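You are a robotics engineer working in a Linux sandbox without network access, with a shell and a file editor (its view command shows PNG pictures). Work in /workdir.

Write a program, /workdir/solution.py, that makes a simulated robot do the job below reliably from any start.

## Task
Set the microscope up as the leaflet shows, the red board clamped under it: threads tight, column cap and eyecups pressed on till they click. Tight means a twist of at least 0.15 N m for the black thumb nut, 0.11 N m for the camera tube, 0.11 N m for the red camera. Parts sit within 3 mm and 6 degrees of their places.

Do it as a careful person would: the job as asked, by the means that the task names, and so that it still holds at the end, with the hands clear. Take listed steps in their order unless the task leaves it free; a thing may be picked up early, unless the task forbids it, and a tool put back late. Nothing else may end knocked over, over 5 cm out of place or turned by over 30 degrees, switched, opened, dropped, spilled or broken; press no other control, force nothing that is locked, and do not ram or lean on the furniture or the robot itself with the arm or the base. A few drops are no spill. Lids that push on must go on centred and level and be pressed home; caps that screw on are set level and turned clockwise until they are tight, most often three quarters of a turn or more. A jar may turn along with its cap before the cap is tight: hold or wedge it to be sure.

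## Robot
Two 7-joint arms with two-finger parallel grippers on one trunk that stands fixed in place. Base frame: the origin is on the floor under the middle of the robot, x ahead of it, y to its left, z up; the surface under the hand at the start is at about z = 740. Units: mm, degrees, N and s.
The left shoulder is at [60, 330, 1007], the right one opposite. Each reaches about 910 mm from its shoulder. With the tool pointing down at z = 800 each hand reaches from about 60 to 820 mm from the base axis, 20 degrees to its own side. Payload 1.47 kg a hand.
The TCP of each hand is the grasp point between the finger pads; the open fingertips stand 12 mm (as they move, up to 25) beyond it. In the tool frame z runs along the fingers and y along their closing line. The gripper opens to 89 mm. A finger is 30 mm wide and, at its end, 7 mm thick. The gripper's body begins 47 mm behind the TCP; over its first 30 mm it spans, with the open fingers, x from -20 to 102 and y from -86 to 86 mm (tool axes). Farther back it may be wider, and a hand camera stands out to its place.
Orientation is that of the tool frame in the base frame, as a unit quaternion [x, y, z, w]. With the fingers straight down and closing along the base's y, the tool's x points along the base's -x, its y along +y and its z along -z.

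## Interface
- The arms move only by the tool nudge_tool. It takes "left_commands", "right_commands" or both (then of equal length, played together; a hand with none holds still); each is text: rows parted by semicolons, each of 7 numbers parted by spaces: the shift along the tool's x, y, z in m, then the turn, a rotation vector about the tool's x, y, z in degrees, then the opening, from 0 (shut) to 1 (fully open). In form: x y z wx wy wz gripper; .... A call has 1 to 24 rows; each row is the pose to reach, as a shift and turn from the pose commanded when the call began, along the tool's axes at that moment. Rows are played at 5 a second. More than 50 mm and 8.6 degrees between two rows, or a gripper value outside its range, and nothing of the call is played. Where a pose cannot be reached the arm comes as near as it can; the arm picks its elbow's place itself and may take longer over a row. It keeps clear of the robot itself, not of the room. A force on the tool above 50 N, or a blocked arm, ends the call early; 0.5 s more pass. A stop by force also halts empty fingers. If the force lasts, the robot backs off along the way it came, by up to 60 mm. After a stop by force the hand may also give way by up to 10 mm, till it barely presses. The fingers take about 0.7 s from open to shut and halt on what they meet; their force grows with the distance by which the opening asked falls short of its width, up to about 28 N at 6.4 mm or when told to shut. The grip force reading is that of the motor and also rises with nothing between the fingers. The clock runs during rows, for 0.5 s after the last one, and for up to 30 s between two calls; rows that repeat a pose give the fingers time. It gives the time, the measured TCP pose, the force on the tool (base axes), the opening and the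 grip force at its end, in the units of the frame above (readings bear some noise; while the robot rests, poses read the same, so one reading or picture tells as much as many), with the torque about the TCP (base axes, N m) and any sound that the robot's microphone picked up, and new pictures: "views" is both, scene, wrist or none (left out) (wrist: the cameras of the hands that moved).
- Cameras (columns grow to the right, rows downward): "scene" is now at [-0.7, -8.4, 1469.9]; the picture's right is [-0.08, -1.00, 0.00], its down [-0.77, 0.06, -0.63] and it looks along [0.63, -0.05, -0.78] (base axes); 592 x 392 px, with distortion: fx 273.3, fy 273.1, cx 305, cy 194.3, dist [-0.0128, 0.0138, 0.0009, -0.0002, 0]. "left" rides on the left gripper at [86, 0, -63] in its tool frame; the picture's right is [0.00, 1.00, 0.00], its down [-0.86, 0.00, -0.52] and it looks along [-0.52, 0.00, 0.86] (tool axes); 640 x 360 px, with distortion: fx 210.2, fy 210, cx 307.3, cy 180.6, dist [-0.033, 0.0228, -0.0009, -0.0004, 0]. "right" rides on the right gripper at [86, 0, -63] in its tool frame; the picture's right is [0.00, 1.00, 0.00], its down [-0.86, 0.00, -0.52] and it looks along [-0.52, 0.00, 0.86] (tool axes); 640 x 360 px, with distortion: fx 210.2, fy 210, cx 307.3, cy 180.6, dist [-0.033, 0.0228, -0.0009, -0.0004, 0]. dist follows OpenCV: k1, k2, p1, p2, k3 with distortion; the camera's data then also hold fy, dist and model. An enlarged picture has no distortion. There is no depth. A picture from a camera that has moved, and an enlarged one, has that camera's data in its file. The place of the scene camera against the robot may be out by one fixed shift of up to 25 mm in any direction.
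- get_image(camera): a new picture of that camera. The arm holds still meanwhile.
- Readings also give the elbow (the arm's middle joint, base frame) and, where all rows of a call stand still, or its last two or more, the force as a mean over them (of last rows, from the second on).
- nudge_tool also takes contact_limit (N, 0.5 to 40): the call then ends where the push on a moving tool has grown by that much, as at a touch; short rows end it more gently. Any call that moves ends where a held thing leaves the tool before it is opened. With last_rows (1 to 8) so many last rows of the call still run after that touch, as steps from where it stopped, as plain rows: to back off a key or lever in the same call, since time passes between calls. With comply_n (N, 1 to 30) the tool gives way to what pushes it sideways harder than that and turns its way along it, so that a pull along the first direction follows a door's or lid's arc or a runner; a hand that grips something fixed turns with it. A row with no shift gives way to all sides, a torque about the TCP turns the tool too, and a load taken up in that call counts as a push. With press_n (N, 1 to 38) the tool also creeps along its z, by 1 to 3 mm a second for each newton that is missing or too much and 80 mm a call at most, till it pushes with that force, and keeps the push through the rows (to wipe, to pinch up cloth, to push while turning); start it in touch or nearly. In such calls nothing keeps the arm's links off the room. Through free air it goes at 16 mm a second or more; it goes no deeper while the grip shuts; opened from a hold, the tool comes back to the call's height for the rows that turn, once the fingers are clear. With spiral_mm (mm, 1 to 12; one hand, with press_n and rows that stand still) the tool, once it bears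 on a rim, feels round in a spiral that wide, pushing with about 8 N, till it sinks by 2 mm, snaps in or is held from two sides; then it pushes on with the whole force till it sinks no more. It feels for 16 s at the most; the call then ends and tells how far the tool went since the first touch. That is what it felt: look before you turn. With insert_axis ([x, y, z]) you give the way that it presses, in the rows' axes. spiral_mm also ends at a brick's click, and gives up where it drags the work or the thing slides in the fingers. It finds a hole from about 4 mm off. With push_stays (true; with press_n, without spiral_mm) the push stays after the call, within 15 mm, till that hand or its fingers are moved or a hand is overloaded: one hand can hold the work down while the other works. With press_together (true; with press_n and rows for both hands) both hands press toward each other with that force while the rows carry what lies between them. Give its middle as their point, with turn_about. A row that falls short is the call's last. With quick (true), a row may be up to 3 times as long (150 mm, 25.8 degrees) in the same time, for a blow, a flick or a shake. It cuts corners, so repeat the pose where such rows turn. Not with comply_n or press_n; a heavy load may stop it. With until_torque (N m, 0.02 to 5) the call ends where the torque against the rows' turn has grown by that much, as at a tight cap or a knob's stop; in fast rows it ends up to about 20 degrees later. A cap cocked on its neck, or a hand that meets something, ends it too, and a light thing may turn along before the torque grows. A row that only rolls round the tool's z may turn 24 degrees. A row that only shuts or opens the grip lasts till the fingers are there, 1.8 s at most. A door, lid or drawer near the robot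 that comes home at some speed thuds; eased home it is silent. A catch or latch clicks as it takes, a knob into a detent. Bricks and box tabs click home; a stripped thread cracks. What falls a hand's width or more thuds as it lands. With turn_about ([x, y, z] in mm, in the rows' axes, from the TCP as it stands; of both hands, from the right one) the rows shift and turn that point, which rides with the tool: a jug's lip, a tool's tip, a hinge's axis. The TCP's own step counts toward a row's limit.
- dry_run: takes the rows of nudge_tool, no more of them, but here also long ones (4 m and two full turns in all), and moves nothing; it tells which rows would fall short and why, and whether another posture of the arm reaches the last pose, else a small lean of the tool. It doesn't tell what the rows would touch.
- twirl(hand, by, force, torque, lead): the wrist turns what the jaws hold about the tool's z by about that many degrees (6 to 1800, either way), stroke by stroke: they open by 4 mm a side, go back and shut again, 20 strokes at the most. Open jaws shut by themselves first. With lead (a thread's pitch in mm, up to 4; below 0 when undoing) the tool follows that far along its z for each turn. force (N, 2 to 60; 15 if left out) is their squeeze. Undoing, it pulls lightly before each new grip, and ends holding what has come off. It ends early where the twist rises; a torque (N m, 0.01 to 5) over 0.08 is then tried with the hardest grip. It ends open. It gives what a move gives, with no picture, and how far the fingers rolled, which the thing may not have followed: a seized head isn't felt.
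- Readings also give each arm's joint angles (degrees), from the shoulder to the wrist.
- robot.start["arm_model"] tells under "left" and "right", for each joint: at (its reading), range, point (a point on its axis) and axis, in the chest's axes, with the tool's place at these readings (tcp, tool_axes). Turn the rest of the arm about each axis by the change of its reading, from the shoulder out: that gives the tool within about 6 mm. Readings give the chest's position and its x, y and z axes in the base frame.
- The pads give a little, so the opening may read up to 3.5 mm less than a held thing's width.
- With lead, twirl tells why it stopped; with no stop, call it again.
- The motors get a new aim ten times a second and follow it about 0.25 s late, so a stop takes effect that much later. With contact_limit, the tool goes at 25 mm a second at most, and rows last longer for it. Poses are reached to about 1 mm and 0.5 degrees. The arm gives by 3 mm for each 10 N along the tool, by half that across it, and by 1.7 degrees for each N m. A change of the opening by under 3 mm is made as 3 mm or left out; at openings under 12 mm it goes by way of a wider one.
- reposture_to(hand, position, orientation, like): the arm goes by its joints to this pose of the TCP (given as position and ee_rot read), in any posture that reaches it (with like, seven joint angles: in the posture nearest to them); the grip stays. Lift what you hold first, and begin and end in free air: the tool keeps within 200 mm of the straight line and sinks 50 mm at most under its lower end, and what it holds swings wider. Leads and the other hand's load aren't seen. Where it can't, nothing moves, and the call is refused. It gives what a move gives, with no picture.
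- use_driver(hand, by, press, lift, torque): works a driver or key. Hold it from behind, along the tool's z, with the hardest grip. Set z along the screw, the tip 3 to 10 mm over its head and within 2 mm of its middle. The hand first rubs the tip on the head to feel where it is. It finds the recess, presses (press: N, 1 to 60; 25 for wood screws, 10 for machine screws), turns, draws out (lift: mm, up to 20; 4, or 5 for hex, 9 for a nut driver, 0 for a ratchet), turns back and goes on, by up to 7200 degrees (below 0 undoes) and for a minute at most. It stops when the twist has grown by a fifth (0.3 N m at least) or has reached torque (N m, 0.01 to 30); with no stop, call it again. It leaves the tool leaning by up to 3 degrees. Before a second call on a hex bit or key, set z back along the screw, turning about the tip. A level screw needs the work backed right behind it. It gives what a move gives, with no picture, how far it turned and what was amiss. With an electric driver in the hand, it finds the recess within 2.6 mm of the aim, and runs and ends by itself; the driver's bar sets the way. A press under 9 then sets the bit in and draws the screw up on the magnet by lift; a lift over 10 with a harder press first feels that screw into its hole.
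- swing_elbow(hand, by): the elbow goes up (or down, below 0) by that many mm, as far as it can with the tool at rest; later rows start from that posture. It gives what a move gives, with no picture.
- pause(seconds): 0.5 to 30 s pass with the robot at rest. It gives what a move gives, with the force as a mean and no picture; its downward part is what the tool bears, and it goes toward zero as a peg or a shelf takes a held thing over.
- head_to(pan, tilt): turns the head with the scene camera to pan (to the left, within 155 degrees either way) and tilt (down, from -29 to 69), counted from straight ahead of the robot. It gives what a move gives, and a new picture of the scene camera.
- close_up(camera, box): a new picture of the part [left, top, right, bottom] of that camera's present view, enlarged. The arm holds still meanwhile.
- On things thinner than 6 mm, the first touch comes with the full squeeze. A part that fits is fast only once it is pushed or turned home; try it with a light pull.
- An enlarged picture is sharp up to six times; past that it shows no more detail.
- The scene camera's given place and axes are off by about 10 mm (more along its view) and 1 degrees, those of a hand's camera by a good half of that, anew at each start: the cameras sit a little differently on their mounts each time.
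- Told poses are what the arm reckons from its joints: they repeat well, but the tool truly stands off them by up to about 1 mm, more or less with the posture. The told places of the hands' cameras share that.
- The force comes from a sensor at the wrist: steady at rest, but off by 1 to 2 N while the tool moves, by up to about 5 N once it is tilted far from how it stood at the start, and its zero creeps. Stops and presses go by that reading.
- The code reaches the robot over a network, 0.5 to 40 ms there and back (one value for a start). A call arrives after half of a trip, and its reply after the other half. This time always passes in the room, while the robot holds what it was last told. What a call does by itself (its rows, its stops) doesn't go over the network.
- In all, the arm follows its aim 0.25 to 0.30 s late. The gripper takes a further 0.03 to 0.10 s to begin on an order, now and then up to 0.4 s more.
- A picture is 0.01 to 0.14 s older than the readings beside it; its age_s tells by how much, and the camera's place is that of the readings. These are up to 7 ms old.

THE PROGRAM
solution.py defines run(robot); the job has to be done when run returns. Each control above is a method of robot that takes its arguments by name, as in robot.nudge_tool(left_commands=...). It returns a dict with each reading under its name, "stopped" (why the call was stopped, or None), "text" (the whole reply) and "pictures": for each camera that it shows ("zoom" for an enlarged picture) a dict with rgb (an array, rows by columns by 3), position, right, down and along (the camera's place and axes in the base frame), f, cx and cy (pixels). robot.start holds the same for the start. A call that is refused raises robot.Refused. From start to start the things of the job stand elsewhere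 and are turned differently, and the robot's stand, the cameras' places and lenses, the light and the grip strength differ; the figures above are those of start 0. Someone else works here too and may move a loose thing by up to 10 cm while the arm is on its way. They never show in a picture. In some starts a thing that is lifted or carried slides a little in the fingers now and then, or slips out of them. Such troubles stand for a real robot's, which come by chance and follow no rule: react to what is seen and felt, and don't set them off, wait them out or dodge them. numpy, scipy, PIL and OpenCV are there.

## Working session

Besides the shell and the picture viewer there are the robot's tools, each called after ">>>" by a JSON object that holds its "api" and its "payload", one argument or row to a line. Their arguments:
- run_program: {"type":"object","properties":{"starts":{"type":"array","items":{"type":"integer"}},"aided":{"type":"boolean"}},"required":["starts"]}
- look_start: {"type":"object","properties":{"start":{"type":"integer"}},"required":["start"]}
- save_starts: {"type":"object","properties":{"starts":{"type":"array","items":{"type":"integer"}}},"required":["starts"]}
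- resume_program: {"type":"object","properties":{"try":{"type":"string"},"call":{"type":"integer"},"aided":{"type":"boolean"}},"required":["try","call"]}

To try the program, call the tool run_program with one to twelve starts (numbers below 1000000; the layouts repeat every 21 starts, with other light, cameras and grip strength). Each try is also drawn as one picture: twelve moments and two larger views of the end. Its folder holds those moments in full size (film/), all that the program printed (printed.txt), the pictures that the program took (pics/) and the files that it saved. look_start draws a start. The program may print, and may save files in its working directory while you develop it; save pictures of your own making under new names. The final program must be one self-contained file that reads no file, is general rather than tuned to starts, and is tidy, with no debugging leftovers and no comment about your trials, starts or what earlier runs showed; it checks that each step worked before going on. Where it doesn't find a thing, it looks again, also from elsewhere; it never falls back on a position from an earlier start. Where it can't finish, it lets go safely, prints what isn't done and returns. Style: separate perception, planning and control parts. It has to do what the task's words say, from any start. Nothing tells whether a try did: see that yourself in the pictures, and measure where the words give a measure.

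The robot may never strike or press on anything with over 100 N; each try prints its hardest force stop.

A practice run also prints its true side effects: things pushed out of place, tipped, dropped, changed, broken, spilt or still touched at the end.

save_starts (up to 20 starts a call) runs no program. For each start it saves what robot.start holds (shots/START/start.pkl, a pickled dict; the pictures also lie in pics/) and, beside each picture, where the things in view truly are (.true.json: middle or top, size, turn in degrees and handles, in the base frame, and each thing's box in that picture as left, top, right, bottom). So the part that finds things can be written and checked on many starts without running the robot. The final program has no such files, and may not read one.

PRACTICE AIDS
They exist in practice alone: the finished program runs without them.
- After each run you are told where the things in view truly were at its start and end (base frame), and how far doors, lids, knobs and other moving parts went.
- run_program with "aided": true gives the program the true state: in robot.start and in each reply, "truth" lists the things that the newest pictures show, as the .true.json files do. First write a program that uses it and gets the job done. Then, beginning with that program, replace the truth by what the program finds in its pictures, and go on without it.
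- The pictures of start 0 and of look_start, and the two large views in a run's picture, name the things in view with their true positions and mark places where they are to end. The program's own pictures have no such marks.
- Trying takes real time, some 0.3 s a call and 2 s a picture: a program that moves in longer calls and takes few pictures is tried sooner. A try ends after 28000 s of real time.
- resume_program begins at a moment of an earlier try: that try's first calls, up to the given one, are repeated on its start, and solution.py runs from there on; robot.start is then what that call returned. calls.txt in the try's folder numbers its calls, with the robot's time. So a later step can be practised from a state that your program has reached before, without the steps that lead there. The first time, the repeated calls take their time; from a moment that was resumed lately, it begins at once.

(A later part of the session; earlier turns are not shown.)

```bash
cd /workdir/src; cat 70_job.py 45_scene.py
```

```text
# =====================================================================================
# Control: the job
# =====================================================================================

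SURVEY_BOX, FINGER_BOXES = (125, 0, 489, 205), ((70, 195, 300, 324), (315, 195, 545, 324))


class Job:
    def __init__(self, robot):
        arms, chest = robot.start['arm_model'], robot.start['chest position']
        limbs = [Limb(name, Joints(arms[name], chest)) for name in ('left', 'right')]
        self.hands, self.scene = {limb.name: Hand(robot, limb) for limb in limbs}, Scene()
        self.planner = Planner(limbs, self.scene)
        self.leg, self.surveys, self.doubts = None, 0, {}

    # ----- looking

    def go_home(self, hand):
        """Brings an empty hand home: round the things if it can, else upward and then by its joints."""
        if gap(hand.frame, hand.limb.home)[0] > 20:
            for _ in range(4):
                with suppress(Trouble):
                    hand.travel(hand.limb.home, self.scene.things)
                    break
                hand.glide(moved(hand.aim, 40 * Z), stride=10, contact_limit=15)
            hand.unwind()

    def survey_views(self, boxes=()):
        """Pictures of the whole table, each time from other places, and of the boxes in each hand's first view."""
        views, extras = [], []
        for hand in self.hands.values():
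            hand.opening = WIDEST
            for index, frame in enumerate(self.planner.survey_frames(hand.limb, self.surveys)):
                with suppress(Trouble):
                    hand.travel(frame, self.scene.things)
                extras += [hand.view(box) for box in boxes if index == 0]
                views.append(hand.view(SURVEY_BOX))
            self.go_home(hand)
        self.surveys += 1
        return views, extras

    def wanted(self):
        return [KINDS[step.kind] for step in self.planner.open_steps()]

    def first_survey(self):
        for hand in self.hands.values():
            self.go_home(hand)
        views = []
        for _ in SURVEY_PATTERNS:
            more, finger_views = self.survey_views(() if self.scene.placed else FINGER_BOXES)
            views += more
            if not self.scene.placed:
                self.scene.find_fixtures(views, finger_views)
            if self.scene.placed and (self.scene.find_loose(self.wanted(), views) or self.surveys > 1):
                return
        raise Trouble('the base is not found')

    def look_at(self, thing, limbs, shunned=None):
        """A close view of the thing from a place of its own, as a list that is empty if there is no such place."""
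        limb, frame = self.planner.viewpoint(thing, limbs, shunned)
        if limb is None:
            return []
        hand = self.hands[limb.name]
        hand.opening = WIDEST
        hand.travel(frame, self.scene.things)
        return [hand.view_of(surroundings(thing, 15))]

    def inspect(self, step):
        """Looks closely at the things for a step that have been seen only from afar."""
        for thing in set(self.planner.things_for(step)) - self.scene.sighted:
            views = self.look_at(thing, self.planner.limbs)
            if views and not self.scene.refit(thing, views):
                self.scene.things.remove(thing)
            for hand in self.hands.values():
                self.go_home(hand)

    def locate(self, hand, view, mouth, parent):
        """Fits the microscope, and the parent on it, to a close view and to a wide one round the mouth of a seat."""
        views = [view, hand.view_of(square(mouth, 130))]
        if not self.scene.refit_stand(views):
            raise Trouble('the microscope is not where it was')
        if parent != 'base':
            things = [self.scene.placed[name] for name in family(parent) if name in self.scene.placed]
            self.scene.refit_placed(things, views, (0.8, 0.3))

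    def sight(self, hand, points=()):
        """Looks how the held thing sits in the fingers; gives the view, which also shows the points."""
        thing = hand.load
        view = hand.view_of(np.vstack([surroundings(thing, 6), *points]))
        thing.frame = view.tool @ hand.held
        if not self.scene.refit_held(thing, view) and thing.kind.soft:
            raise Slip('it is not in the fingers')
        hand.held = inverse(view.tool) @ thing.frame
        return view

    def check(self, hand, thing, step):
        """Looks, if need be from two places, whether the thing sits on its seat."""
        parent, eye, errors = self.scene.placed[step.parent], None, []
        felt = level_with(inverse(parent.frame) @ thing.frame, step.seat)
        for _ in range(2):
            views = [hand.view_of(surroundings(thing, 15))] if eye is None else self.look_at(thing, [hand.limb], eye)
            for view in views:
                self.locate(hand, view, thing.frame, step.parent)
                seat, thing.frame, eye = parent.frame @ step.seat, parent.frame @ felt, view.eye
                if step.twist:
                    seat = seat @ turn(Z, heading(thing.frame[:3, 0] @ seat[:3, :3]))
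                support = self.scene.refit_seated(thing, views)
                heed_mark(thing, self.scene.evidence(views, self.scene.others(thing)))
                distance, angle = thing.kind.apart(thing.frame, seat)
                across = thing.kind.apart(level_with(thing.frame, seat), seat)[0]
                if support > Guess.FAIR:
                    errors.append(max(distance / 5, angle / step.lean, across / 2.7 if step.drop else 0))
                    if np.mean(errors) < 1:
                        return
        raise Trouble('it does not sit in its place')

    # ----- handling

    def approach(self, plan, step):
        """Brings a hand close over a thing, looking at it on the way; gives the leg that is to follow."""
        leg, last, views = None, None, []
        for _ in range(5):
            leg = leg or plan(step)
            if leg is None:
                self.clear_hands()
                self.inspect(step)
                leg = plan(step)
            if leg is None:
                self.planner.dare()
                leg = plan(step)
            if leg is None:
                raise NoLeg('it is not found, or no hand can take it')
            if last and last.limb is not leg.limb:
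                self.go_home(self.hands[last.limb.name])
            hand, thing, views = self.hands[leg.limb.name], leg.thing, views[-1:] * bool(last and last.thing is leg.thing)
            hand.opening, last = WIDEST if leg.pick.station.standoff > 120 else leg.pick.opening, leg
            hand.travel(leg.pick.hover, self.scene.things)
            for back in (None, 65):
                if back:
                    hand.opening = leg.pick.opening
                    hand.glide(leg.pick.tool @ shift(z=-back))
                views.append(hand.view_of(surroundings(thing, 6 if back else 20)))
                if not self.scene.refit(thing, views) and not leg.in_place:
                    self.scene.things.remove(thing)
                    raise Trouble('it is not where it was')
                frame = thing.kind.nearest(thing.frame, leg.pick.frame)
                near = np.less(gap(frame, leg.pick.frame), (15, 30)).all()
                visit = near and self.planner.rechecked(leg, replace(leg.pick, frame=frame))
                leg = visit and replace(leg, pick=visit)
                if not leg:
                    break
            else:
                return leg
        raise Trouble('no grasp holds up to a close look')

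    def grip(self, hand, leg):
        visit, thing = leg.pick, leg.thing
        hand.opening, near = visit.opening, visit.tool @ shift(z=-4)
        hand.glide(visit.tool @ shift(z=-35))
        deepest = visit.tool @ shift(z=leg.grasp.grope)
        hand.play(hand.steps(hand.aim, near, 4) + hand.steps(near, deepest, 1.2), contact_limit=6)
        if carry(inverse(visit.tool), hand.frame[:3, 3])[2] < -3:
            hand.limb.shunned.append(visit.tool)
            raise Trouble('the fingers met something')
        hand.set_opening(0.72 * leg.grasp.width if thing.kind.soft else 0)
        if not thing.kind.soft and not -5 - leg.grasp.yielding < hand.width - leg.grasp.width < 5:
            hand.limb.shunned.append(visit.tool)
            raise Trouble('the fingers did not get hold of it')
        off = twist_of(inverse(hand.frame) @ visit.tool) * (1, 0, 1, 0, 1, 0)
        hand.load, hand.held = thing, frame_of(off) @ inverse(leg.grasp.tool)

    def lift(self, hand, visit):
        if not hand.glide(visit.lifted, stride=5, contact_limit=18):
            hand.glide(visit.tool, stride=5, contact_limit=18)
            hand.load = None
            raise Trouble('it does not come free')

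    def release(self, hand, visit):
        hand.set_opening(visit.opening)
        hand.glide(hand.aim @ shift(z=-min(visit.station.standoff, 100)), stride=15)

    def put_down(self, hand, visit):
        thing = hand.load
        hand.travel(visit.lifted, self.scene.things)
        self.sight(hand)
        lower(hand, visit.frame @ inverse(hand.held), unit(visit.station.way_out), 8, 7)
        thing.frame = visit.rest
        self.release(hand, visit)

    def seat(self, hand, leg):
        """Brings the held thing onto its seat, as far as it goes without force; gives the force on the free tool."""
        visit, step = leg.put, leg.put.station.step
        parent = self.scene.placed[step.parent]
        place = inverse(parent.frame) @ visit.frame
        hand.travel(visit.lifted, self.scene.things)
        for _ in range(3):
            known, mouth = parent.frame, parent.frame @ place @ shift(z=step.guided)
            self.locate(hand, self.sight(hand, square(mouth, 20)), mouth, step.parent)
            if step.blind and gap(known, parent.frame)[0] < 7:
                parent.frame = blend(known, parent.frame, 0.35)
            frame, grasp, free = parent.frame @ place, replace(leg.grasp, tool=inverse(hand.held)), hand.force
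            slid = np.greater(gap(grasp.tool, leg.grasp.tool), (4 + grasp.grope, 5)).any()
            if slid and not self.planner.rechecked(replace(leg, grasp=grasp), replace(visit, frame=frame)):
                raise Trouble('it has slid too far in the fingers')
            target, axis, width = frame @ grasp.tool, frame[:3, 2], hand.width
            if insert(hand, target, axis, step, free) and hand.width > width - 5:
                return free
            hand.glide(moved(hand.aim, axis * (step.guided + 25 - (hand.aim - target)[:3, 3] @ axis)), stride=8)
        raise Trouble('it does not go in')

    def seat_of(self, step):
        return self.scene.placed[step.parent].frame @ step.seat

    def install(self, hand, leg):
        """Seats the held thing and makes it fast; where that is in doubt, tries once more before it goes on."""
        thing, visit, step = leg.thing, leg.put, leg.put.station.step
        hand.clicked, doubt = False, None
        free = hand.force if leg.in_place else self.seat(hand, leg)
        if step.press:
            hand.push(-visit.frame[:3, 2], 8, 5)
        if step.twist:
            screwing = Screwing(hand, step, replace(visit, frame=self.seat_of(step)), free)
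            if not (screwing.tighten() if step.mate in (None, *self.scene.placed) else screwing.snug()):
                doubt = 'it is not felt to be tight'
        else:
            hand.relax(free)
            if step.drop:
                hand.bear(free - 4 * visit.frame[:3, 2])
        self.release(hand, visit)
        for _ in range(2 * bool(step.press)):
            if not hand.clicked:
                self.press_home(hand, thing, step)
        if step.press and not hand.clicked:
            doubt = 'no click was heard'
        again = self.doubts.pop(step.name, None)
        if doubt:
            self.doubts[step.name] = doubt
        if doubt and step.twist and not again:
            raise Trouble(doubt)
        if doubt or not (step.twist or step.press):
            self.check(hand, thing, step)
        seat = self.seat_of(step)
        thing.frame = level_with(thing.kind.nearest(thing.frame, seat), seat)
        self.scene.placed[step.name] = thing

    def press_home(self, hand, thing, step):
        """Presses along the thing's axis, slanting toward the microscope's middle plane so as not to twist it."""
        seat, base = self.seat_of(step), self.scene.placed['base'].frame
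        thing.frame = level_with(thing.frame, seat)
        target = self.planner.pressing_frame(hand.limb, thing, step.press, hand.frame)
        if target is None:
            raise Trouble('there is no room to press it')
        hand.opening = step.press
        hand.travel(moved(target, 30 * seat[:3, 2]), self.scene.things)
        press(hand, target, seat[:3, 2], unit(seat[:3, 2] + base[:3, 1] * (inverse(base) @ seat)[1, 3] / 150))
        hand.opening = 60
        hand.glide(hand.aim @ shift(z=-30))

    def move(self, plan, step):
        """Does the leg that the plan gives, and brings the hand home."""
        self.leg = leg = self.approach(plan, step)
        hand = self.hands[leg.limb.name]
        try:
            self.grip(hand, leg)
            if not leg.in_place:
                self.lift(hand, leg.pick)
            if leg.put.station.step:
                self.install(hand, leg)
            else:
                self.put_down(hand, leg.put)
        except Slip:
            self.lose(hand, leg)
            raise
        self.go_home(hand)

    # ----- troubles

    def lose(self, hand, leg):
        """Forgets where a thing that has slipped is, unless it can only have gone down its guide."""
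        thing, step, hand.load = leg.thing, leg.put.station.step, None
        if not self.planner.is_guided(thing, step):
            self.scene.things = self.scene.others(thing)
        elif not step.twist:
            thing.frame = leg.put.rest

    def clear(self, hand):
        """Puts back what the hand holds, and brings it home."""
        for _ in range(3):
            try:
                if hand.load and not self.planner.is_guided(hand.load, self.leg.put.station.step, True):
                    self.put_down(hand, self.leg.pick)
                elif gap(hand.frame, hand.limb.home)[0] > 20:
                    hand.set_opening(hand.width + 9)
                    hand.glide(hand.aim @ shift(z=-50), stride=10, contact_limit=15)
                return self.go_home(hand)
            except Slip:
                self.lose(hand, self.leg)
            except Trouble:
                hand.glide(moved(hand.aim, 40 * Z), stride=10, contact_limit=15)

    def clear_hands(self):
        for hand in self.hands.values():
            self.clear(hand)

    def persist(self, action, step, tries):
        """Tries an action for a step; after each trouble clears the hands and looks over the table anew."""
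        for left in reversed(range(tries)):
            try:
                return action(step)
            except Trouble as trouble:
                print(f'{step.name}: {trouble}')
                self.clear_hands()
                if not left:
                    raise
                views, _ = self.survey_views()
                self.scene.refit_stand(views)
                self.scene.find_loose(self.wanted() + [KINDS[step.kind]] * isinstance(trouble, NoLeg), views)

    # ----- the steps

    def fetch_early(self, step):
        if self.planner.early_leg(step):
            self.move(self.planner.early_leg, step)

    def set_up(self, step):
        for _ in range(6):
            if step.name not in self.scene.placed:
                self.move(self.planner.next_leg, step)
        if step.name not in self.scene.placed:
            raise Trouble('it does not get to its seat')

    def do(self, step):
        urgent = self.planner.open_steps()[1:] if step.kind == 'arm' else []
        for _ in range(2):
            urgent = [later for later in urgent if self.planner.is_urgent(later)]
            for later in urgent[::-1]:
                with suppress(Trouble):
                    self.persist(self.fetch_early, later, 3)
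            urgent = [later for later in urgent if not self.scene.sighted & set(self.planner.things_for(later)[:1])]
        self.persist(self.set_up, step, 8)
        self.planner.start_afresh()
        for snug in (other for other in STEPS if other.mate == step.name):
            del self.scene.placed[snug.name]
            self.do(snug)


def run(robot):
    job = Job(robot)
    try:
        job.first_survey()
        for step in STEPS:
            job.do(step)
    except Trouble as trouble:
        print(f'Stopped: {trouble}.')
    undone = [step.name for step in job.planner.open_steps()] + [f'{name} ({doubt})' for name, doubt in job.doubts.items()]
    print('Not done: ' + '; '.join(undone) if undone else 'The microscope is set up.')


# =====================================================================================
# Perception: what is known of the table, kept up to date by close looks
# =====================================================================================

FIXTURES = [kind for kind in KINDS.values() if not kind.loose]


class Scene:
    def __init__(self):
        self.things, self.placed, self.sighted, self.outline = [], {}, set(), None

    def others(self, *things):
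        return [thing for thing in self.things if thing not in things]

    def loose(self, kind):
        return [thing for thing in self.things if thing.kind is kind and thing not in self.placed.values()]

    def evidence(self, views, explained):
        evidence = [Evidence(view, self.outline) for view in views]
        for item, body in product(evidence, explained):
            item.explain(body)
        return evidence

    def find_fixtures(self, views, finger_views):
        """Finds the table and what stands fixed on it, and with their help how the cameras sit."""
        cameras = {view.camera for view in views}
        for camera in cameras:
            camera.table_colour = table_colour_of([view for view in views if view.camera is camera])
            calibrate_mount([view for view in finger_views if view.camera is camera])
        self.outline = table_outline(self.evidence(views, ()))
        evidence = self.evidence(views, ())
        self.things = [guess.thing for guess in find_things(FIXTURES, evidence, self.outline)]
        for leaflet in self.loose(KINDS['leaflet']):
            slid = [Guess(Thing(leaflet.kind, leaflet.frame @ shift(y=slide))) for slide in range(-96, 97, 12)]
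            leaflet.frame = best_of(slid, self.evidence(views, self.others(leaflet)), self.others(leaflet)).thing.frame
        self.placed = {thing.kind.name: thing for thing in self.things if thing.kind.name == 'base'}
        flat = [thing for thing in self.things if thing.kind.name != 'leaflet']
        sightings = [(thing, view) for thing in flat for view in views_of(thing, evidence, len(views))]
        sightings += [(view.cover[0], view.uncovered()) for view in finger_views]
        unknowns = [FreeMount(camera.mount) for camera in cameras]
        unknowns += [FreeBody([thing], (8, 8, 0.5, 0.1, 0.1, 3)) for thing in flat]
        fit_edges(sightings, unknowns, stages=COARSE_TO_FINE + COARSE_TO_FINE[-1:])

    def find_loose(self, kinds, views):
        """Keeps the loose things that are still where they were and seeks the rest; tells whether all are sure."""
        fixed = [thing for thing in self.things if not thing.kind.loose or thing in self.placed.values()]
        evidence, missing, kept, unsure = self.evidence(views, fixed), list(kinds), [], []
        for thing in self.others(*fixed):
            guess = best_of([Guess(Thing(thing.kind, thing.frame))], evidence, self.others(thing))
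            still = thing.kind.apart(thing.frame, guess.thing.frame)[0] < 4
            if still and guess.support * guess.poise > Guess.SURE and guess.share > 0.1 and thing.kind in missing:
                kept.append(thing)
                missing.remove(thing.kind)
            else:
                unsure.append(replace(guess, thing=thing))
        for item, thing in product(evidence, kept):
            item.explain(thing)
        found = find_things(missing, evidence, self.outline, fixed + kept)
        for guess in found:
            self.settle(guess.thing, guess.thing.centre + Z)
        elsewhere = [old for old in unsure if all(
            new.thing.kind is not old.thing.kind or old.thing.kind.apart(old.thing.frame, new.thing.frame)[0] > 12
            for new in found)]
        ranked = [(guess.support, guess.thing) for guess in found]
        ranked += [(max(old.support * old.poise, Guess.SURE * (old.thing in self.sighted)), old.thing) for old in elsewhere]
        doubts = 0
        for support, thing in sorted(ranked, key=lambda item: -item[0]):
            if thing.kind in missing:
                missing.remove(thing.kind)
                kept.append(thing)
                doubts += support < Guess.SURE
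        self.things = fixed + kept
        return not missing and not doubts

    def settle(self, thing, eye):
        """Takes a thing that is seen nearly in a stable attitude, or nearly on a top, to be so; gives its slack."""
        slack = np.array([1.5, 1.5, 1.5, 2, 2, 2.0])
        if thing.kind.unrest(thing.frame) < 3:
            thing.frame, slack[3:5] = thing.kind.levelled(thing.frame), 0.01
        corners = carry(thing.frame, thing.shape.hull)
        foot = corners[corners[:, 2] < corners[:, 2].min() + 0.3].mean(axis=0)
        fixtures = [other for other in self.things if not other.kind.loose]
        tops = [top for top in TOPS if all(other.distance([[*foot[:2], top + 4]])[0] > -1.5 for other in fixtures)]
        rise = min((top - corners[:, 2].min() for top in tops), key=abs, default=np.inf)
        if -3.5 < rise < 6:
            sight = unit(eye - thing.centre)
            thing.frame, slack[2] = moved(thing.frame, sight * rise / max(sight[2], 0.5)), 0.05
        return slack

    def refit(self, thing, views):
        """Fits a lying thing to close views; tells whether it is there."""
        def scouted(frame, spread):
            trial = Thing(kind, frame)
            return Guess(trial, support=scout_edges([trial], views, np.array(spread), others)).weigh(evidence).prop(others)

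        def worth(guess):
            return guess.support * guess.poise

        def credit(guess):
            return max(guess.support - 0.15, 0) * guess.poise * len(visible_edges(guess.thing, views[-1], others)[0])

        kind, others = thing.kind, self.others(thing)
        evidence = self.evidence(views, others)
        frames = [thing.frame, kind.levelled(thing.frame)][:1 + (kind.unrest(thing.frame) > 1.5)]
        guess = max((scouted(frame, (2.5, 2.5, 1.5, 1.5, 1.5, 3)) for frame in frames), key=worth)
        if worth(guess) < Guess.CLEAR:
            rivals = variants(kind, thing.frame, evidence, True)
            best_of(rivals, evidence, others)
            guess = max([guess, *(rival for rival in rivals if worth(rival) > 1.15 * worth(guess))], key=worth)
        if thing not in self.sighted or worth(guess) < Guess.CLEAR:
            rivals = [scouted(frame, (2.5, 2.5, 2.5, 6, 6, 3)) for frame in lookalikes(guess.thing, views[-1].eye)]
            guess = max([guess, *(rival for rival in rivals if credit(rival) > 1.1 * credit(guess))], key=credit)
        if guess.support < (Guess.FAIR if guess.share > 0.02 else Guess.SURE if thing in self.sighted else Guess.CLEAR):
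            return False
        thing.frame = kind.righted(guess.thing.frame)
        heed_mark(thing, evidence)
        heed_hollow(thing, views[-1], others)
        scout_edges([thing], views[-1:], self.settle(thing, views[-1].eye), others)
        self.sighted.add(thing)
        return True

    def refit_held(self, thing, view):
        """Fits a thing between the pads, where it can only have turned or slid, far only downward; tells if it is seen."""
        def scouted(frame, scale):
            trial, spread = Thing(thing.kind, frame), np.array([2 * scale, 0.3, scale, 0.3, 2 * scale, 0.3])
            return Guess(trial, support=scout_edges([trial], [view], spread, others, tool)).weigh(evidence)

        def credit(rival):
            distance, angle = thing.kind.apart(rival.thing.frame, thing.frame)
            enough = np.clip(2.2 * first.support, Guess.FAIR, Guess.CLEAR) if distance > 6 else Guess.LIKELY
            possible = angle < 20 and (rival.thing.centre - thing.centre) @ down > -4
            paler = first.support > Guess.FAIR and rival.share < first.share - 0.03
            return rival.support * (1 - distance / 300) if possible and rival.support > enough and not paler else 0

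        tool, others = view.tool, self.others(thing)
        evidence, down = self.evidence([view], others), unit(tool[:3, 1] * tool[2, 1] - Z)
        guess = first = scouted(thing.frame, 1)
        if first.support < 1.3 * Guess.CLEAR:
            slid = [] if thing.kind.soft else [moved(thing.frame, slide * down) for slide in range(3, 41, 4)]
            slid += [climb(thing.shape, frame, evidence, (5, 0, 5, 0, 8, 0), axes=tool[:3, :3]) for frame in slid[::3]]
            rival = max([scouted(thing.frame, 2.5), *(scouted(frame, 1.5) for frame in slid)], key=credit)
            if credit(rival) > 1.25 * first.support:
                guess = max([rival, *(scouted(rival.thing.frame, scale) for scale in (1, 2))], key=credit)
        if guess.support > Guess.LIKELY:
            thing.frame = guess.thing.frame
        return guess.support > Guess.LIKELY

    def refit_stand(self, views):
        """Fits what has been set up so far as a whole, along with the arm's own error; tells whether it is there."""
        stand = list(self.placed.values())
        base = stand[0].frame
        upright = shift(*base[:2, 3], TABLE) @ turn(Z, heading(base[:3, 0])) @ inverse(base)
        expected, best = [upright @ thing.frame for thing in stand], 0.0
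        for scale in (1, 3, 8):
            trials = [Thing(thing.kind, frame) for thing, frame in zip(stand, expected)]
            spread = np.array([2 * scale, 2 * scale, 1.2, 0.12, 0.12, 0.7 * scale])
            support = scout_edges(trials, views, spread, self.others(*stand))
            if support > max(1.2 * best, Guess.LIKELY):
                best = support
                for thing, trial in zip(stand, trials):
                    thing.frame = trial.frame
            if best > Guess.SURE:
                break
        return best > 0

    def refit_placed(self, things, views, play):
        """Fits a thing on the microscope, with those that it bears, within its play (mm; across, along its z)."""
        spread = np.array([play[0], play[0], play[1], 1.2 * play[0], 1.2 * play[0], 1.5 * play[0]])
        return scout_edges(things, views, spread, self.others(*things), things[0].frame @ pose(things[0].shape.centre))

    def refit_seated(self, thing, views):
        """Fits a thing that has just been let go, which may have missed its seat; gives the share of its edges seen."""
        expected, best, frame = thing.frame, 0.0, thing.frame
        for plays in ([(1.5, 0.8)], [(3, 2), (1.5, 0.8)], [(4.5, 2.5), (1.5, 0.8)]):
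            thing.frame = expected
            support = [self.refit_placed([thing], views, play) for play in plays][-1]
            if support > 1.2 * best:
                best, frame = support, thing.frame
        thing.frame = frame
        return best
```

```bash
cd /workdir/src; cat 50_plan.py | head -440
```

```text
# =====================================================================================
# Planning: the leaflet's steps, and where each thing can be held
# =====================================================================================

@dataclass(eq=False)
class Step:
    """A thing of this kind goes to a seat on an earlier one, guided over the last mm of its way down.

    It is let go the drop above its seat, or pressed by fingertips that far apart, or turned on a thread till tight.
    With a mate it is left snug till that one is tight, as the two share a load. In a blind step it hides its seat.
    If it is seen to lean by more than the given angle, it rides on something.
    """
    name: str
    kind: str
    parent: str
    seat: np.ndarray
    guided: float
    drop: float = 0.0
    press: float = 0.0
    lead: float = 0.0
    twist: float = 0.0
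    mate: str = None
    blind: bool = False
    lean: float = 6.0


def pair(kind, parent, seats, guided, **more):
    return [Step(f'{side} {kind}', kind, parent.format(side), seat, guided, **more)
            for side, seat in zip(('left', 'right'), seats)]


STEPS = [
    Step('holder', 'holder', 'base', shift(z=DECK), 5, lean=1.5),
    Step('board', 'board', 'holder', shift(z=14), 2, drop=3.2),
    *pair('clamp', 'holder', [shift(0, STUD_Y * side, 15.8) for side in SIDES], 15.5, drop=4),
    Step('left nut', 'nut', 'holder', shift(0, STUD_Y, 23.8), 11, lead=1, twist=0.15, mate='right nut'),
    Step('right nut', 'nut', 'holder', shift(0, -STUD_Y, 23.8), 11, lead=1, twist=0.15),
    Step('sleeve', 'sleeve', 'base', shift(COLUMN_X, 0, 30), COLUMN_TOP - 30),
    Step('arm', 'arm', 'base', shift(COLUMN_X, 0, 140), COLUMN_TOP - 140),
    Step('cap', 'cap', 'base', shift(COLUMN_X, 0, COLUMN_TOP - 11), 11, press=14),
    Step('zoom', 'zoom', 'arm', shift(-COLUMN_X, 0, -18), 49),
    Step('head', 'head', 'zoom', shift(-2.6, 0, 88.5), 19),
    *pair('eyepiece', 'head', [mouth @ shift(z=-20) for mouth in MOUTHS], 20),
    *pair('eyecup', '{} eyepiece', [shift(z=42)] * 2, 6, press=25),
    Step('tube', 'tube', 'head', PORT, 7, lead=1.8, twist=0.11),
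    Step('camera', 'camera', 'tube', shift(z=35), 7, lead=1.8, twist=0.11, blind=True),
    *pair('lamp', 'base', [shift(0, SOCKET_Y * side, DECK) @ turn(Z, -90 * side) for side in SIDES], 16)]


def family(name):
    """The name of a step's thing, and those of all that it bears."""
    return [name, *(member for step in STEPS if step.parent == name for member in family(step.name))]


@dataclass
class Pinch:
    """Two opposite sides: the point between them, the line across, and how far past it the fingertips may go.

    They grope on beyond that if nothing stops them. Only a firm pinch is good for bringing a thing to its seat.
    Where the thing may roll between the pads, they close further by the yielding.
    """
    middle: tuple
    headings: tuple
    width: float
    depths: tuple
    cost: float = 0.0
    steepest: float = 180.0
    firm: bool = True
    slants: tuple = (0,)
    grope: float = 0.0
    yielding: float = 0.0


def makeshift(middle, headings, width, depths):
    """A pinch that is good enough only to move a thing to a better place."""
    return Pinch(middle, headings, width, depths, 5, 60, False, grope=1.8)


def righting(middle, headings, width, depths, slants=(0,)):
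    """A pinch from any side, by which a thing that has fallen over is turned up again."""
    return Pinch(middle, headings, width, depths, 4, 180, False, slants, 1.8)


def last_resort(pinch):
    """A pinch in which a heavy thing is apt to swing."""
    return replace(pinch, cost=pinch.cost + 6)


def by_ends(length, depths):
    return Pinch((0, 0, length / 2), (90,), length, depths, 5, 30, False, (90, -90), 1.8)


def askew(middle, faces, side):
    """Pinches over the edges of a square bar that lies too far off to be taken by its faces."""
    widths = {angle: round(side * np.sqrt(2) * np.sin(np.radians(45 + angle))) for angle in (15, 27)}
    return [Pinch(middle, tuple(face + angle * way for face, way in product(faces, SIDES)), width, (5, 1), 7, 120, False,
                  grope=1.8, yielding=width - side) for angle, width in widths.items()]


ALL_ROUND = tuple(range(0, 180, 30))
PINCHES = {
    'holder': [Pinch((0, 0, 9), (0,), 52, (6.5, 3.5)),
               *(makeshift((0, STUD_Y * side, 28), ALL_ROUND, 6, (8, 4, 1)) for side in SIDES),
               righting((19, 0, 7), (0,), 14, (10, 6), (90, -90))],
    'board': [Pinch((0, 0, 1), (0,), 34, (3.2,), steepest=0), Pinch((0, 0, 1), (0,), 34, (-0.3,), 9, 0, grope=3.6),
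              makeshift((0, 0, 1), (90,), 62, (2.7,)), Pinch((0, 0, 1), (90,), 62, (-0.3,), 9, 0, False, grope=3.6),
              *(makeshift((0, y, 1), (0,), 34, (3.2,)) for y in (0, 24, -24))],
    'clamp': [Pinch((0, 0, 6), (90,), 34, (4.5,), steepest=10), Pinch((0, 0, 6), (0,), 16, (4.5,), steepest=10),
              makeshift((0, 0, 6), (90,), 34, (4.5, 3)), makeshift((0, 0, 6), (0,), 16, (4.5, 3)),
              righting((4, 0, 6), (90,), 34, (3.5,))],
    'nut': [Pinch((0, 0, 8.5), (0,), 24, (6, 4.8, 3.5)), makeshift((0, 0, 8.5), (0,), 24, (1.5,)), by_ends(13, (8, 5)),
            righting((0, 0, 6), (0,), 24, (4.5, 3))],
    'sleeve': [Pinch((0, 0, 98), (0,), 38, (18, 12, 7)), Pinch((0, 0, 65), (0,), 38, (14, 8), 1),
               makeshift((0, 0, 100), (45,), 53, (14, 8)), *askew((0, 0, 65), (0,), 38)],
    'arm': [Pinch((-6, 0, 45), (90,), 52, (14, 9)), Pinch((0, 0, 46), (0,), 52, (12, 7)),
            makeshift((0, 0, 48), (45, 135), 73, (12,)), righting((0, 0, 14), (90,), 52, (14, 9)),
            *(righting((-41, 35 * side, 16.4), (0,), 34, (6, 3), (0, 45, 90, 135)) for side in SIDES)],
    'cap': [Pinch((0, 0, 8.5), (0,), 34, (6.5, 5, 3.5)), makeshift((0, 0, 8.5), (45,), 48, (6, 3.5)),
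            makeshift((0, 0, 8.5), (0,), 34, (0.5,)), by_ends(16, (10,)),
            *(righting((0, 0, z), (0,), 34, (6, 3.5)) for z in (4, 11))],
    'zoom': [Pinch((0, 0, 98), (0, 90), 46, (10, 7, 4)), Pinch((0, 0, 72), ALL_ROUND, 56.4, (14, 8), 0.5, 42),
             Pinch((0, 0, 51.5), ALL_ROUND, 65.5, (14, 8), 5, 105, False),
             makeshift((0, 0, 99), (45, 135), 65, (10, 6)), righting((0, 0, 26), ALL_ROUND, 54, (10,))],
    'head': [Pinch((12, 0, 42), (90,), 54, (16, 11, 7)), last_resort(makeshift((17.4, 0, 65), ALL_ROUND, 20, (2,))),
             makeshift((9, 0, 50), (30, 150), 72, (8,)), righting((2.6, 0, 5), (0, 90), 34, (9, 5)),
             *(last_resort(righting((-40.6, 31 * side, 71), (across,), 30, (11, 7), (slant,)))
               for side in SIDES for across, slant in ((0, 30), (50, 20), (90, 0), (130, -20)))],
    'eyepiece': [Pinch((0, 0, 34), (0,), 30, (11, 8, 5)), by_ends(48, (9, 5)), righting((0, 0, 24), (0,), 30, (8, 5))],
    'eyecup': [Pinch((0, 0, 11), (0,), 35, (8, 6, 4)), makeshift((0, 0, 11), (0,), 35, (2,)), by_ends(14, (10, 6)),
               righting((0, 0, 4), (0,), 34, (6, 4))],
    'tube': [Pinch((0, 0, 21), (0,), 29, (14, 10, 6)), Pinch((0, 0, 28), (0,), 29, (8, 5), 2, firm=False),
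             by_ends(41.5, (9, 5)), Pinch((0, 0, 19), (90,), 47, (9, 5), 9, 150, False, (40, -40)),
             righting((0, 0, 9), (0,), 29, (8, 5))],
    'camera': [Pinch((0, 0, 28), (0,), 46, (15, 10)), makeshift((0, 0, 30), (45,), 62, (12,)), by_ends(43, (9, 5))],
    'lamp': [Pinch((0, 0, 30), (0, 90), 24, (11, 8, 5)), makeshift((0, 0, 30), (45, 135), 33.5, (10, 6)),
             makeshift((0, 0, 62), ALL_ROUND, 6.6, (12,)), makeshift((25, 0, 80), (90,), 18, (12, 8)),
             *askew((0, 0, 24), (0, 90), 24)]}
SLOPES = (8, 15, 22, 28, 35, 42, 50, 60, 75, 90, 105, 120, 133, 145, 158)
LEANS = (0, *(side * lean for lean in SLOPES for side in SIDES), 180)


@dataclass(eq=False)
class Grasp:
    """The tool's frame in the frame of the thing that it holds."""
    tool: np.ndarray
    width: float
    cost: float
    firm: bool
    grope: float
    yielding: float


@lru_cache(maxsize=None)
def grasps_of(kind):
    grasps = []
    for pinch in PINCHES[kind.name]:
        flips = (0, 180)[:1 + (kind.symmetry % 2 or any(pinch.middle[:2]))]
        for across, flip, slant in product(pinch.headings, flips, pinch.slants):
            closing = pose(pinch.middle) @ turn(Z, across - 90) @ turn(X, slant) @ turn(Z, flip)
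            for lean, aside, depth in product(LEANS, (0, -8, 8), pinch.depths):
                if abs(lean) <= pinch.steepest:
                    tool = closing @ turn(Y, 180 + lean) @ shift(-aside, 0, depth - fingertip(pinch.width))
                    cost = min(abs(lean) / 25, 3) + 0.12 * (pinch.depths[0] - depth) + abs(aside) * (0.04 if lean else 0.2)
                    grasps.append(Grasp(tool, pinch.width, pinch.cost + cost, pinch.firm, pinch.grope, pinch.yielding))
    return grasps


# =====================================================================================
# Planning: the reach of the arms and the room that they need
# =====================================================================================

DOWN = turn(Y, 180)


def beads(start, end, radius):
    """Balls (rows of centre and radius) along a line."""
    count = int(np.linalg.norm(np.subtract(end, start)) / min(radius, 18)) + 2
    return np.c_[np.linspace(start, end, count), np.full(count, radius)]


@lru_cache(maxsize=200)
def hand_balls(width, spacing=5):
    """Balls that cover the gripper, its camera and the wrist, in the tool's frame."""
    rims = Shape(finger_solids(width), spacing).edges
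    rows = [rims[rims[:, 9] == 0][:, [0, 1, 2, 9]],
            beads((91, -3, -68), (91, 3, -68), 19), beads((88, 0, -80), (33, 0, -118), 12),
            beads((-42, -10, -96), (-42, 10, -96), 20), beads((0, 0, -140), (0, 0, -180), 40),
            beads((0, 0, -200), (0, 0, -245), 44)]
    rows += [beads((x, radius - 54, z), (x, 54 - radius, z), radius)
             for x, z, radius in ((12, -57, 11), (-12, -57, 11), (0, -56, 10), (0, -80, 26), (0, -112, 35))]
    knuckle = [np.interp(width, (0, 22, 44, 67, WIDEST), values) for values in ((45, 56, 65, 74, 81), (-42, -48, -55, -63, -71))]
    tip, half = fingertip(width), width / 2
    for side in SIDES:
        rows += [beads((x, side * (half + 9), tip - 45), (x, side * 20, -76), 7) for x in (-9, 9)]
        bends = [(0, side * y, z) for y, z in ((half + 10, tip - 36), (half + 26, tip - 61), knuckle, (45, -91))]
        rows += [beads(start, end, 9) for start, end in zip(bends, bends[1:])]
    return np.vstack(rows)


@lru_cache(maxsize=None)
def outer_balls(width):
    """Those of the hand's balls that a flat surface can touch first."""
    balls = hand_balls(width)
    return balls[np.unique((balls[:, :3] @ Probe.SIGHTS.T + balls[:, 3:]).argmax(axis=0))]


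def shape_balls(shape, frame):
    """Balls that cover a shape at a frame."""
    points = probe_of(shape, 200).points[:3].T
    return np.c_[carry(frame, points), np.full(len(points), shape.radius / 25)]


def spread_balls(frames, balls):
    """The balls, given in a frame, at each of the frames."""
    centres = balls[:, :3] @ frames[:, :3, :3].swapaxes(1, 2) + frames[:, None, :3, 3]
    return np.concatenate([centres, np.broadcast_to(balls[:, 3:], (*centres.shape[:2], 1))], axis=2)


def clearance(balls, bodies, enough):
    """For each set of balls, its least distance from the bodies, up to what is enough."""
    rows = np.ascontiguousarray(balls.reshape(-1, 4).T)
    centres, radii, least = rows[:3], rows[3], np.full(rows.shape[1], float(enough))
    span = (centres - radii).min(axis=1), (centres + radii).max(axis=1)
    for body in bodies:
        centre, (low, high) = body.centre, body.shape.bounds
        if np.linalg.norm(centre - centre.clip(*span)) < body.shape.radius + enough:
            local = body.frame[:3, :3].T @ (centres - body.frame[:3, 3:])
            near = np.flatnonzero(np.maximum(low[:, None] - local, local - high[:, None]).max(axis=0) < radii + enough)
            if len(near):
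                least[near] = np.minimum(least[near], body.shape.distance(local[:, near].T) - radii[near])
    return least.reshape(balls.shape[:2]).min(axis=1)


def headroom(balls):
    return (balls[..., 2] - balls[..., 3]).min(axis=-1) - TABLE


def resemble(frames, model):
    """Which of the frames are within about 20 degrees and a finger's length of the model."""
    near = np.linalg.norm((frames - model)[..., :3, 3], axis=-1) < 60
    return near & (np.sum((frames * model)[..., :3, :3], axis=(-2, -1)) > 2.87)


def excess(values, easy, limit):
    """A cost that grows from 0 at the easy value to 1 at the limit, and is infinite beyond."""
    share = np.maximum((np.asarray(values) - easy) / (limit - easy), 0)
    return np.where(share > 1, np.inf, share ** 2)


class Joints:
    """An arm's joints as the robot tells them. They follow the tool by the least motion, and shun their ends."""

    HOME = np.array([-134.0, 67, 139, 131, -39, 105, -104])

    def __init__(self, model, chest):
        self.zero, (self.low, self.high) = np.array(model['at']), np.transpose(model['range'])
        self.points, self.axes = np.add(model['point'], chest), unit(model['axis'])
        self.tool = pose(np.add(model['tcp'], chest), np.transpose(model['tool_axes']))

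    def links(self, angles):
        """The tool's frame, and a point and the direction of each axis."""
        swings = Rotation.from_rotvec(self.axes * (angles - self.zero)[:, None], degrees=True).as_matrix()
        frame, points, axes = pose(), [], []
        for point, axis, swing in zip(self.points, self.axes, swings):
            points.append(carry(frame, point))
            axes.append(frame[:3, :3] @ axis)
            frame = frame @ pose(point - swing @ point, swing)
        return frame @ self.tool, np.array(points), np.array(axes)

    def follow(self, frames):
        """The angles and the points of the joints as the tool goes from home through the frames."""
        angles = self.HOME
        for frame in np.repeat(frames, 2, axis=0):
            tool, points, axes = self.links(angles)
            miss = np.r_[(frame - tool)[:3, 3] / 300, Rotation.from_matrix(frame[:3, :3] @ tool[:3, :3].T).as_rotvec()]
            effect = np.c_[np.cross(axes, tool[:3, 3] - points) / 300, axes].T
            ease = 0.1 * (angles.clip(self.low + 30, self.high - 30) - angles)
            wanted = np.linalg.solve(effect @ effect.T + 1e-4 * np.eye(6), np.degrees(miss) - effect @ ease)
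            angles = angles + ease + effect.T @ wanted
            yield angles, points


class Limb:
    """What one arm can reach with its elbow up and out. A state is a tool's position, lean and unwound yaw."""

    UPPER, FORE, FORE_BEND, TOOL, OFFSET, SWIVEL = 297.7, 351.2, np.radians(12.7), 246.8, 76.0, np.radians(30)
    WIDE_MARGIN, NARROW_MARGIN = 20, 4
    UNSEEN_ROOM = [Body(Shape([block('grey', 900, 600, 0, 900)], 100), shift(y=950 * side)) for side in SIDES]

    def __init__(self, name, joints):
        self.name, self.joints, self.shoulder = name, joints, joints.points[0]
        self.side, self.shunned, self.margin = np.sign(self.shoulder[1]), [], self.WIDE_MARGIN
        self.home = shift(300, 480 * self.side, 1060) @ turn(Z, 60 * self.side) @ DOWN

    def posture(self, frames):
        """The tool's root, the wrist, and the direction from there up the forearm."""
        along = frames[..., :3, 2]
        wrist = root = frames[..., :3, 3] - self.TOOL * along
        for _ in range(3):
            span = np.linalg.norm(self.shoulder - wrist, axis=-1, keepdims=True)
            back = (self.shoulder - wrist) / span
            level = unit(np.cross(back, Z))
            out = np.cos(self.SWIVEL) * np.cross(level, back) + np.sin(self.SWIVEL) * self.side * level
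            cosine = (self.FORE ** 2 + span ** 2 - self.UPPER ** 2) / (2 * self.FORE * span)
            rise = np.arccos(cosine.clip(-1, 1)) + self.FORE_BEND
            forearm = np.cos(rise) * back + np.sin(rise) * out
            wrist = root + self.OFFSET * unit(forearm - along * np.sum(forearm * along, axis=-1, keepdims=True))
        return root, wrist, forearm

    def roll(self, frames):
        """The tool's yaw, and how far it has rolled from the place near the end of the last joint's range."""
        yaw = np.degrees(np.arctan2(-frames[..., 1, 0] - frames[..., 0, 1], frames[..., 1, 1] - frames[..., 0, 0]))
        reach = frames[..., :3, 3] - self.TOOL * frames[..., :3, 2] - self.shoulder
        radial = np.degrees(np.arctan2(reach[..., 1], reach[..., 0]))
        roll = (self.side * (yaw - radial) + 45) % 360 - 45
        return radial + self.side * roll, roll

    def strain(self, frames):
        """A cost for each frame of the tool; infinite where the arm can't take it."""
        _, wrist, forearm = self.posture(frames)
        span, roll = np.linalg.norm(wrist - self.shoulder, axis=-1), self.roll(frames)[1]
        lean = np.degrees(np.arccos(-frames[..., 2, 2].clip(-1, 1)))
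        straight = -np.sum(forearm * frames[..., :3, 2], axis=-1)
        return (3 * excess(span, 590, 640) + excess(-span, -330, -250) + 3 * excess(-roll, -20, 30)
                + 2 * excess(roll, 250, 300) + 2 * excess(straight, 0.8, 1.01) + 2 * excess(-straight, 0.5, 0.9)
                + 5 * excess(lean, 0, 90) + 20 * excess(lean, 42, 72) + excess(-self.side * wrist[..., 1], 0, 200)
                + sum(7 * resemble(frames, frame) for frame in self.shunned))

    def copes(self, frames, bodies):
        """Whether the arm gets from home through the frames with its forearm clear, and with its joints by its margin
        off their ends and off a straight wrist."""
        angles, points = (np.array(track) for track in zip(*self.joints.follow(frames)))
        spare = np.minimum(angles - self.joints.low, self.joints.high - angles).min()
        forearm = np.insert(np.linspace(points[:, 4], points[:, 3], 7, axis=1), 3, 55, axis=2)
        clear = clearance(forearm, [*bodies, *self.UNSEEN_ROOM], 1).min() > 0
        return clear and min(2.5 * spare, angles[:, 5].min()) > self.margin

    def balls(self, frames, held):
        """The balls of the hand, the wrist and the forearm at each frame, with more margin far from the TCP."""
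        root, wrist, forearm = self.posture(frames)
        held = np.c_[held[:, :3], held[:, 3] + np.interp(np.linalg.norm(held[:, :3], axis=1), (55, 115), (0, 4))]
        limb = [((root + wrist) / 2, 55)] + [(wrist + up * forearm, 68 + up / 14) for up in range(0, 281, 70)]
        limb = np.stack([np.c_[centres, np.full(len(frames), radius)] for centres, radius in limb], axis=1)
        return np.concatenate([spread_balls(frames, held), limb], axis=1)

    def state(self, frame):
        along = frame[:3, 2]
        return np.r_[frame[:3, 3], unit(np.cross(-Z, along))[:2] * angle_between(-Z, along), self.roll(frame)[0]]

    @staticmethod
    def frames(states):
        lean = Rotation.from_rotvec(states[:, 3:] * (1, 1, 0), degrees=True)
        frames = np.tile(pose(), (len(states), 1, 1))
        frames[:, :3, :3] = (lean * Rotation.from_rotvec(states[:, 3:] * Z, degrees=True)).as_matrix()
        frames[:, :3, 3] = states[:, :3]
        return frames @ DOWN

    def between(self, first, second, stride, swing):
        """Frames from one state to another, at most the stride (mm) and the swing (degrees) apart."""
        change = second - first
        count = int(max(np.linalg.norm(change[:3]) / stride, (np.linalg.norm(change[3:5]) + abs(change[5])) / swing))
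        return self.frames(np.linspace(first, second, count + 2))

    def along(self, states, stride, swing):
        return np.concatenate([self.between(*ends, stride, swing)[1:] for ends in zip(states, states[1:])])


def cheapest_path(costs, revise):
    """The cheapest nodes from node 0 to node 1, where revise tells what a link with a hopeful cost really costs."""
    while True:
        best, before = np.r_[0, np.full(len(costs) - 1, np.inf)], np.zeros(len(costs), int)
        changed = np.array([0])
        while len(changed):
            offers = best[changed, None] + costs[changed]
            better = np.flatnonzero(offers.min(axis=0) < np.minimum(best, best[1]))
            before[better], best[better] = changed[offers.argmin(axis=0)[better]], offers.min(axis=0)[better]
            changed = better
        if np.isinf(best[1]):
            return None
        path = [1]
        while path[0]:
            path.insert(0, before[path[0]])
        for link in reversed(list(zip(path, path[1:]))):
            cost = revise(*sorted(link))
            if cost > costs[link] + 1e-6:
                costs[link] = costs[link[::-1]] = cost
                break
        else:
            return path


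def find_way(limb, start, end, held, bodies, laden=False):
    """States from start to end that keep clear of the bodies: with a load low over the table, without one high."""
    ends = [limb.state(start), limb.state(end)]
    states = list(ends)
    for state, pull, rise in product(ends, (0, 0.3, 0.6, 1), (0, 50, 110, 190)):
        front = np.array([490 if laden else 450, 200 * limb.side, max(state[2], 840 if laden else 930)])
        states.append(np.r_[state[:3] + pull * (front - state[:3]) + rise * Z, state[3:]])
        if pull == 1 or rise == 110:
            states.append(states[-1] * (1, 1, 1, 0, 0, 1))
    plain, chance = len(states), np.random.default_rng(0)
    states = np.r_[states, np.repeat(states, 5, axis=0) + chance.normal(size=(5 * plain, 6)) * (70, 90, 40, 12, 12, 30)]
    change = states[:, None] - states
    lengths = np.linalg.norm(change[..., :3], axis=2) + np.linalg.norm(change[..., 3:], axis=2) + 40
    at_ends = limb.balls(np.array([start, end]), held)
    room, lowest = clearance(at_ends, bodies, 20), min(25, headroom(at_ends).min() - 2)
    if room[1] < -3:
        return None

    def crowding(frames):
        balls = limb.balls(frames, held)
        away = np.linalg.norm(frames[:, None, :3, 3] - [start[:3, 3], end[:3, 3]], axis=2)
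        least = np.minimum(10, (room - 2 + 0.08 * away).min(axis=1))
        return excess(-clearance(balls, bodies, 40), -40, -least), excess(-headroom(balls), -40 if laden else -135, -lowest)

    @lru_cache(maxsize=None)
    def revise(first, second):
        frames = limb.between(states[first], states[second], 20, 10)
        strain, roll = limb.strain(frames)[1:-1], limb.roll(frames)[1]
        if np.isinf(strain).any() or np.abs(np.diff(roll)).max() > 90:
            return np.inf
        near, low = crowding(frames)
        sideways = np.linalg.norm(change[first, second] * (1, 1, 0, 1, 1, 1)) + 1
        return lengths[first, second] * (1 + 8 * near.mean()) + 8 * sideways * low.mean() + 2 * strain.sum()

    for count in (plain, len(states)):
        frames = limb.frames(states[:count])
        free = np.isfinite(limb.strain(frames) + sum(crowding(frames))) | (np.arange(count) < 2)
        costs = np.where(free & free[:, None], lengths[:count, :count], np.inf)
        if path := cheapest_path(costs * (1 if count == plain else 3), revise):
            return list(states[path])


# =====================================================================================
# Planning: which hand takes a thing how, and where it is put down on the way
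# =====================================================================================

STROKE = 90
```

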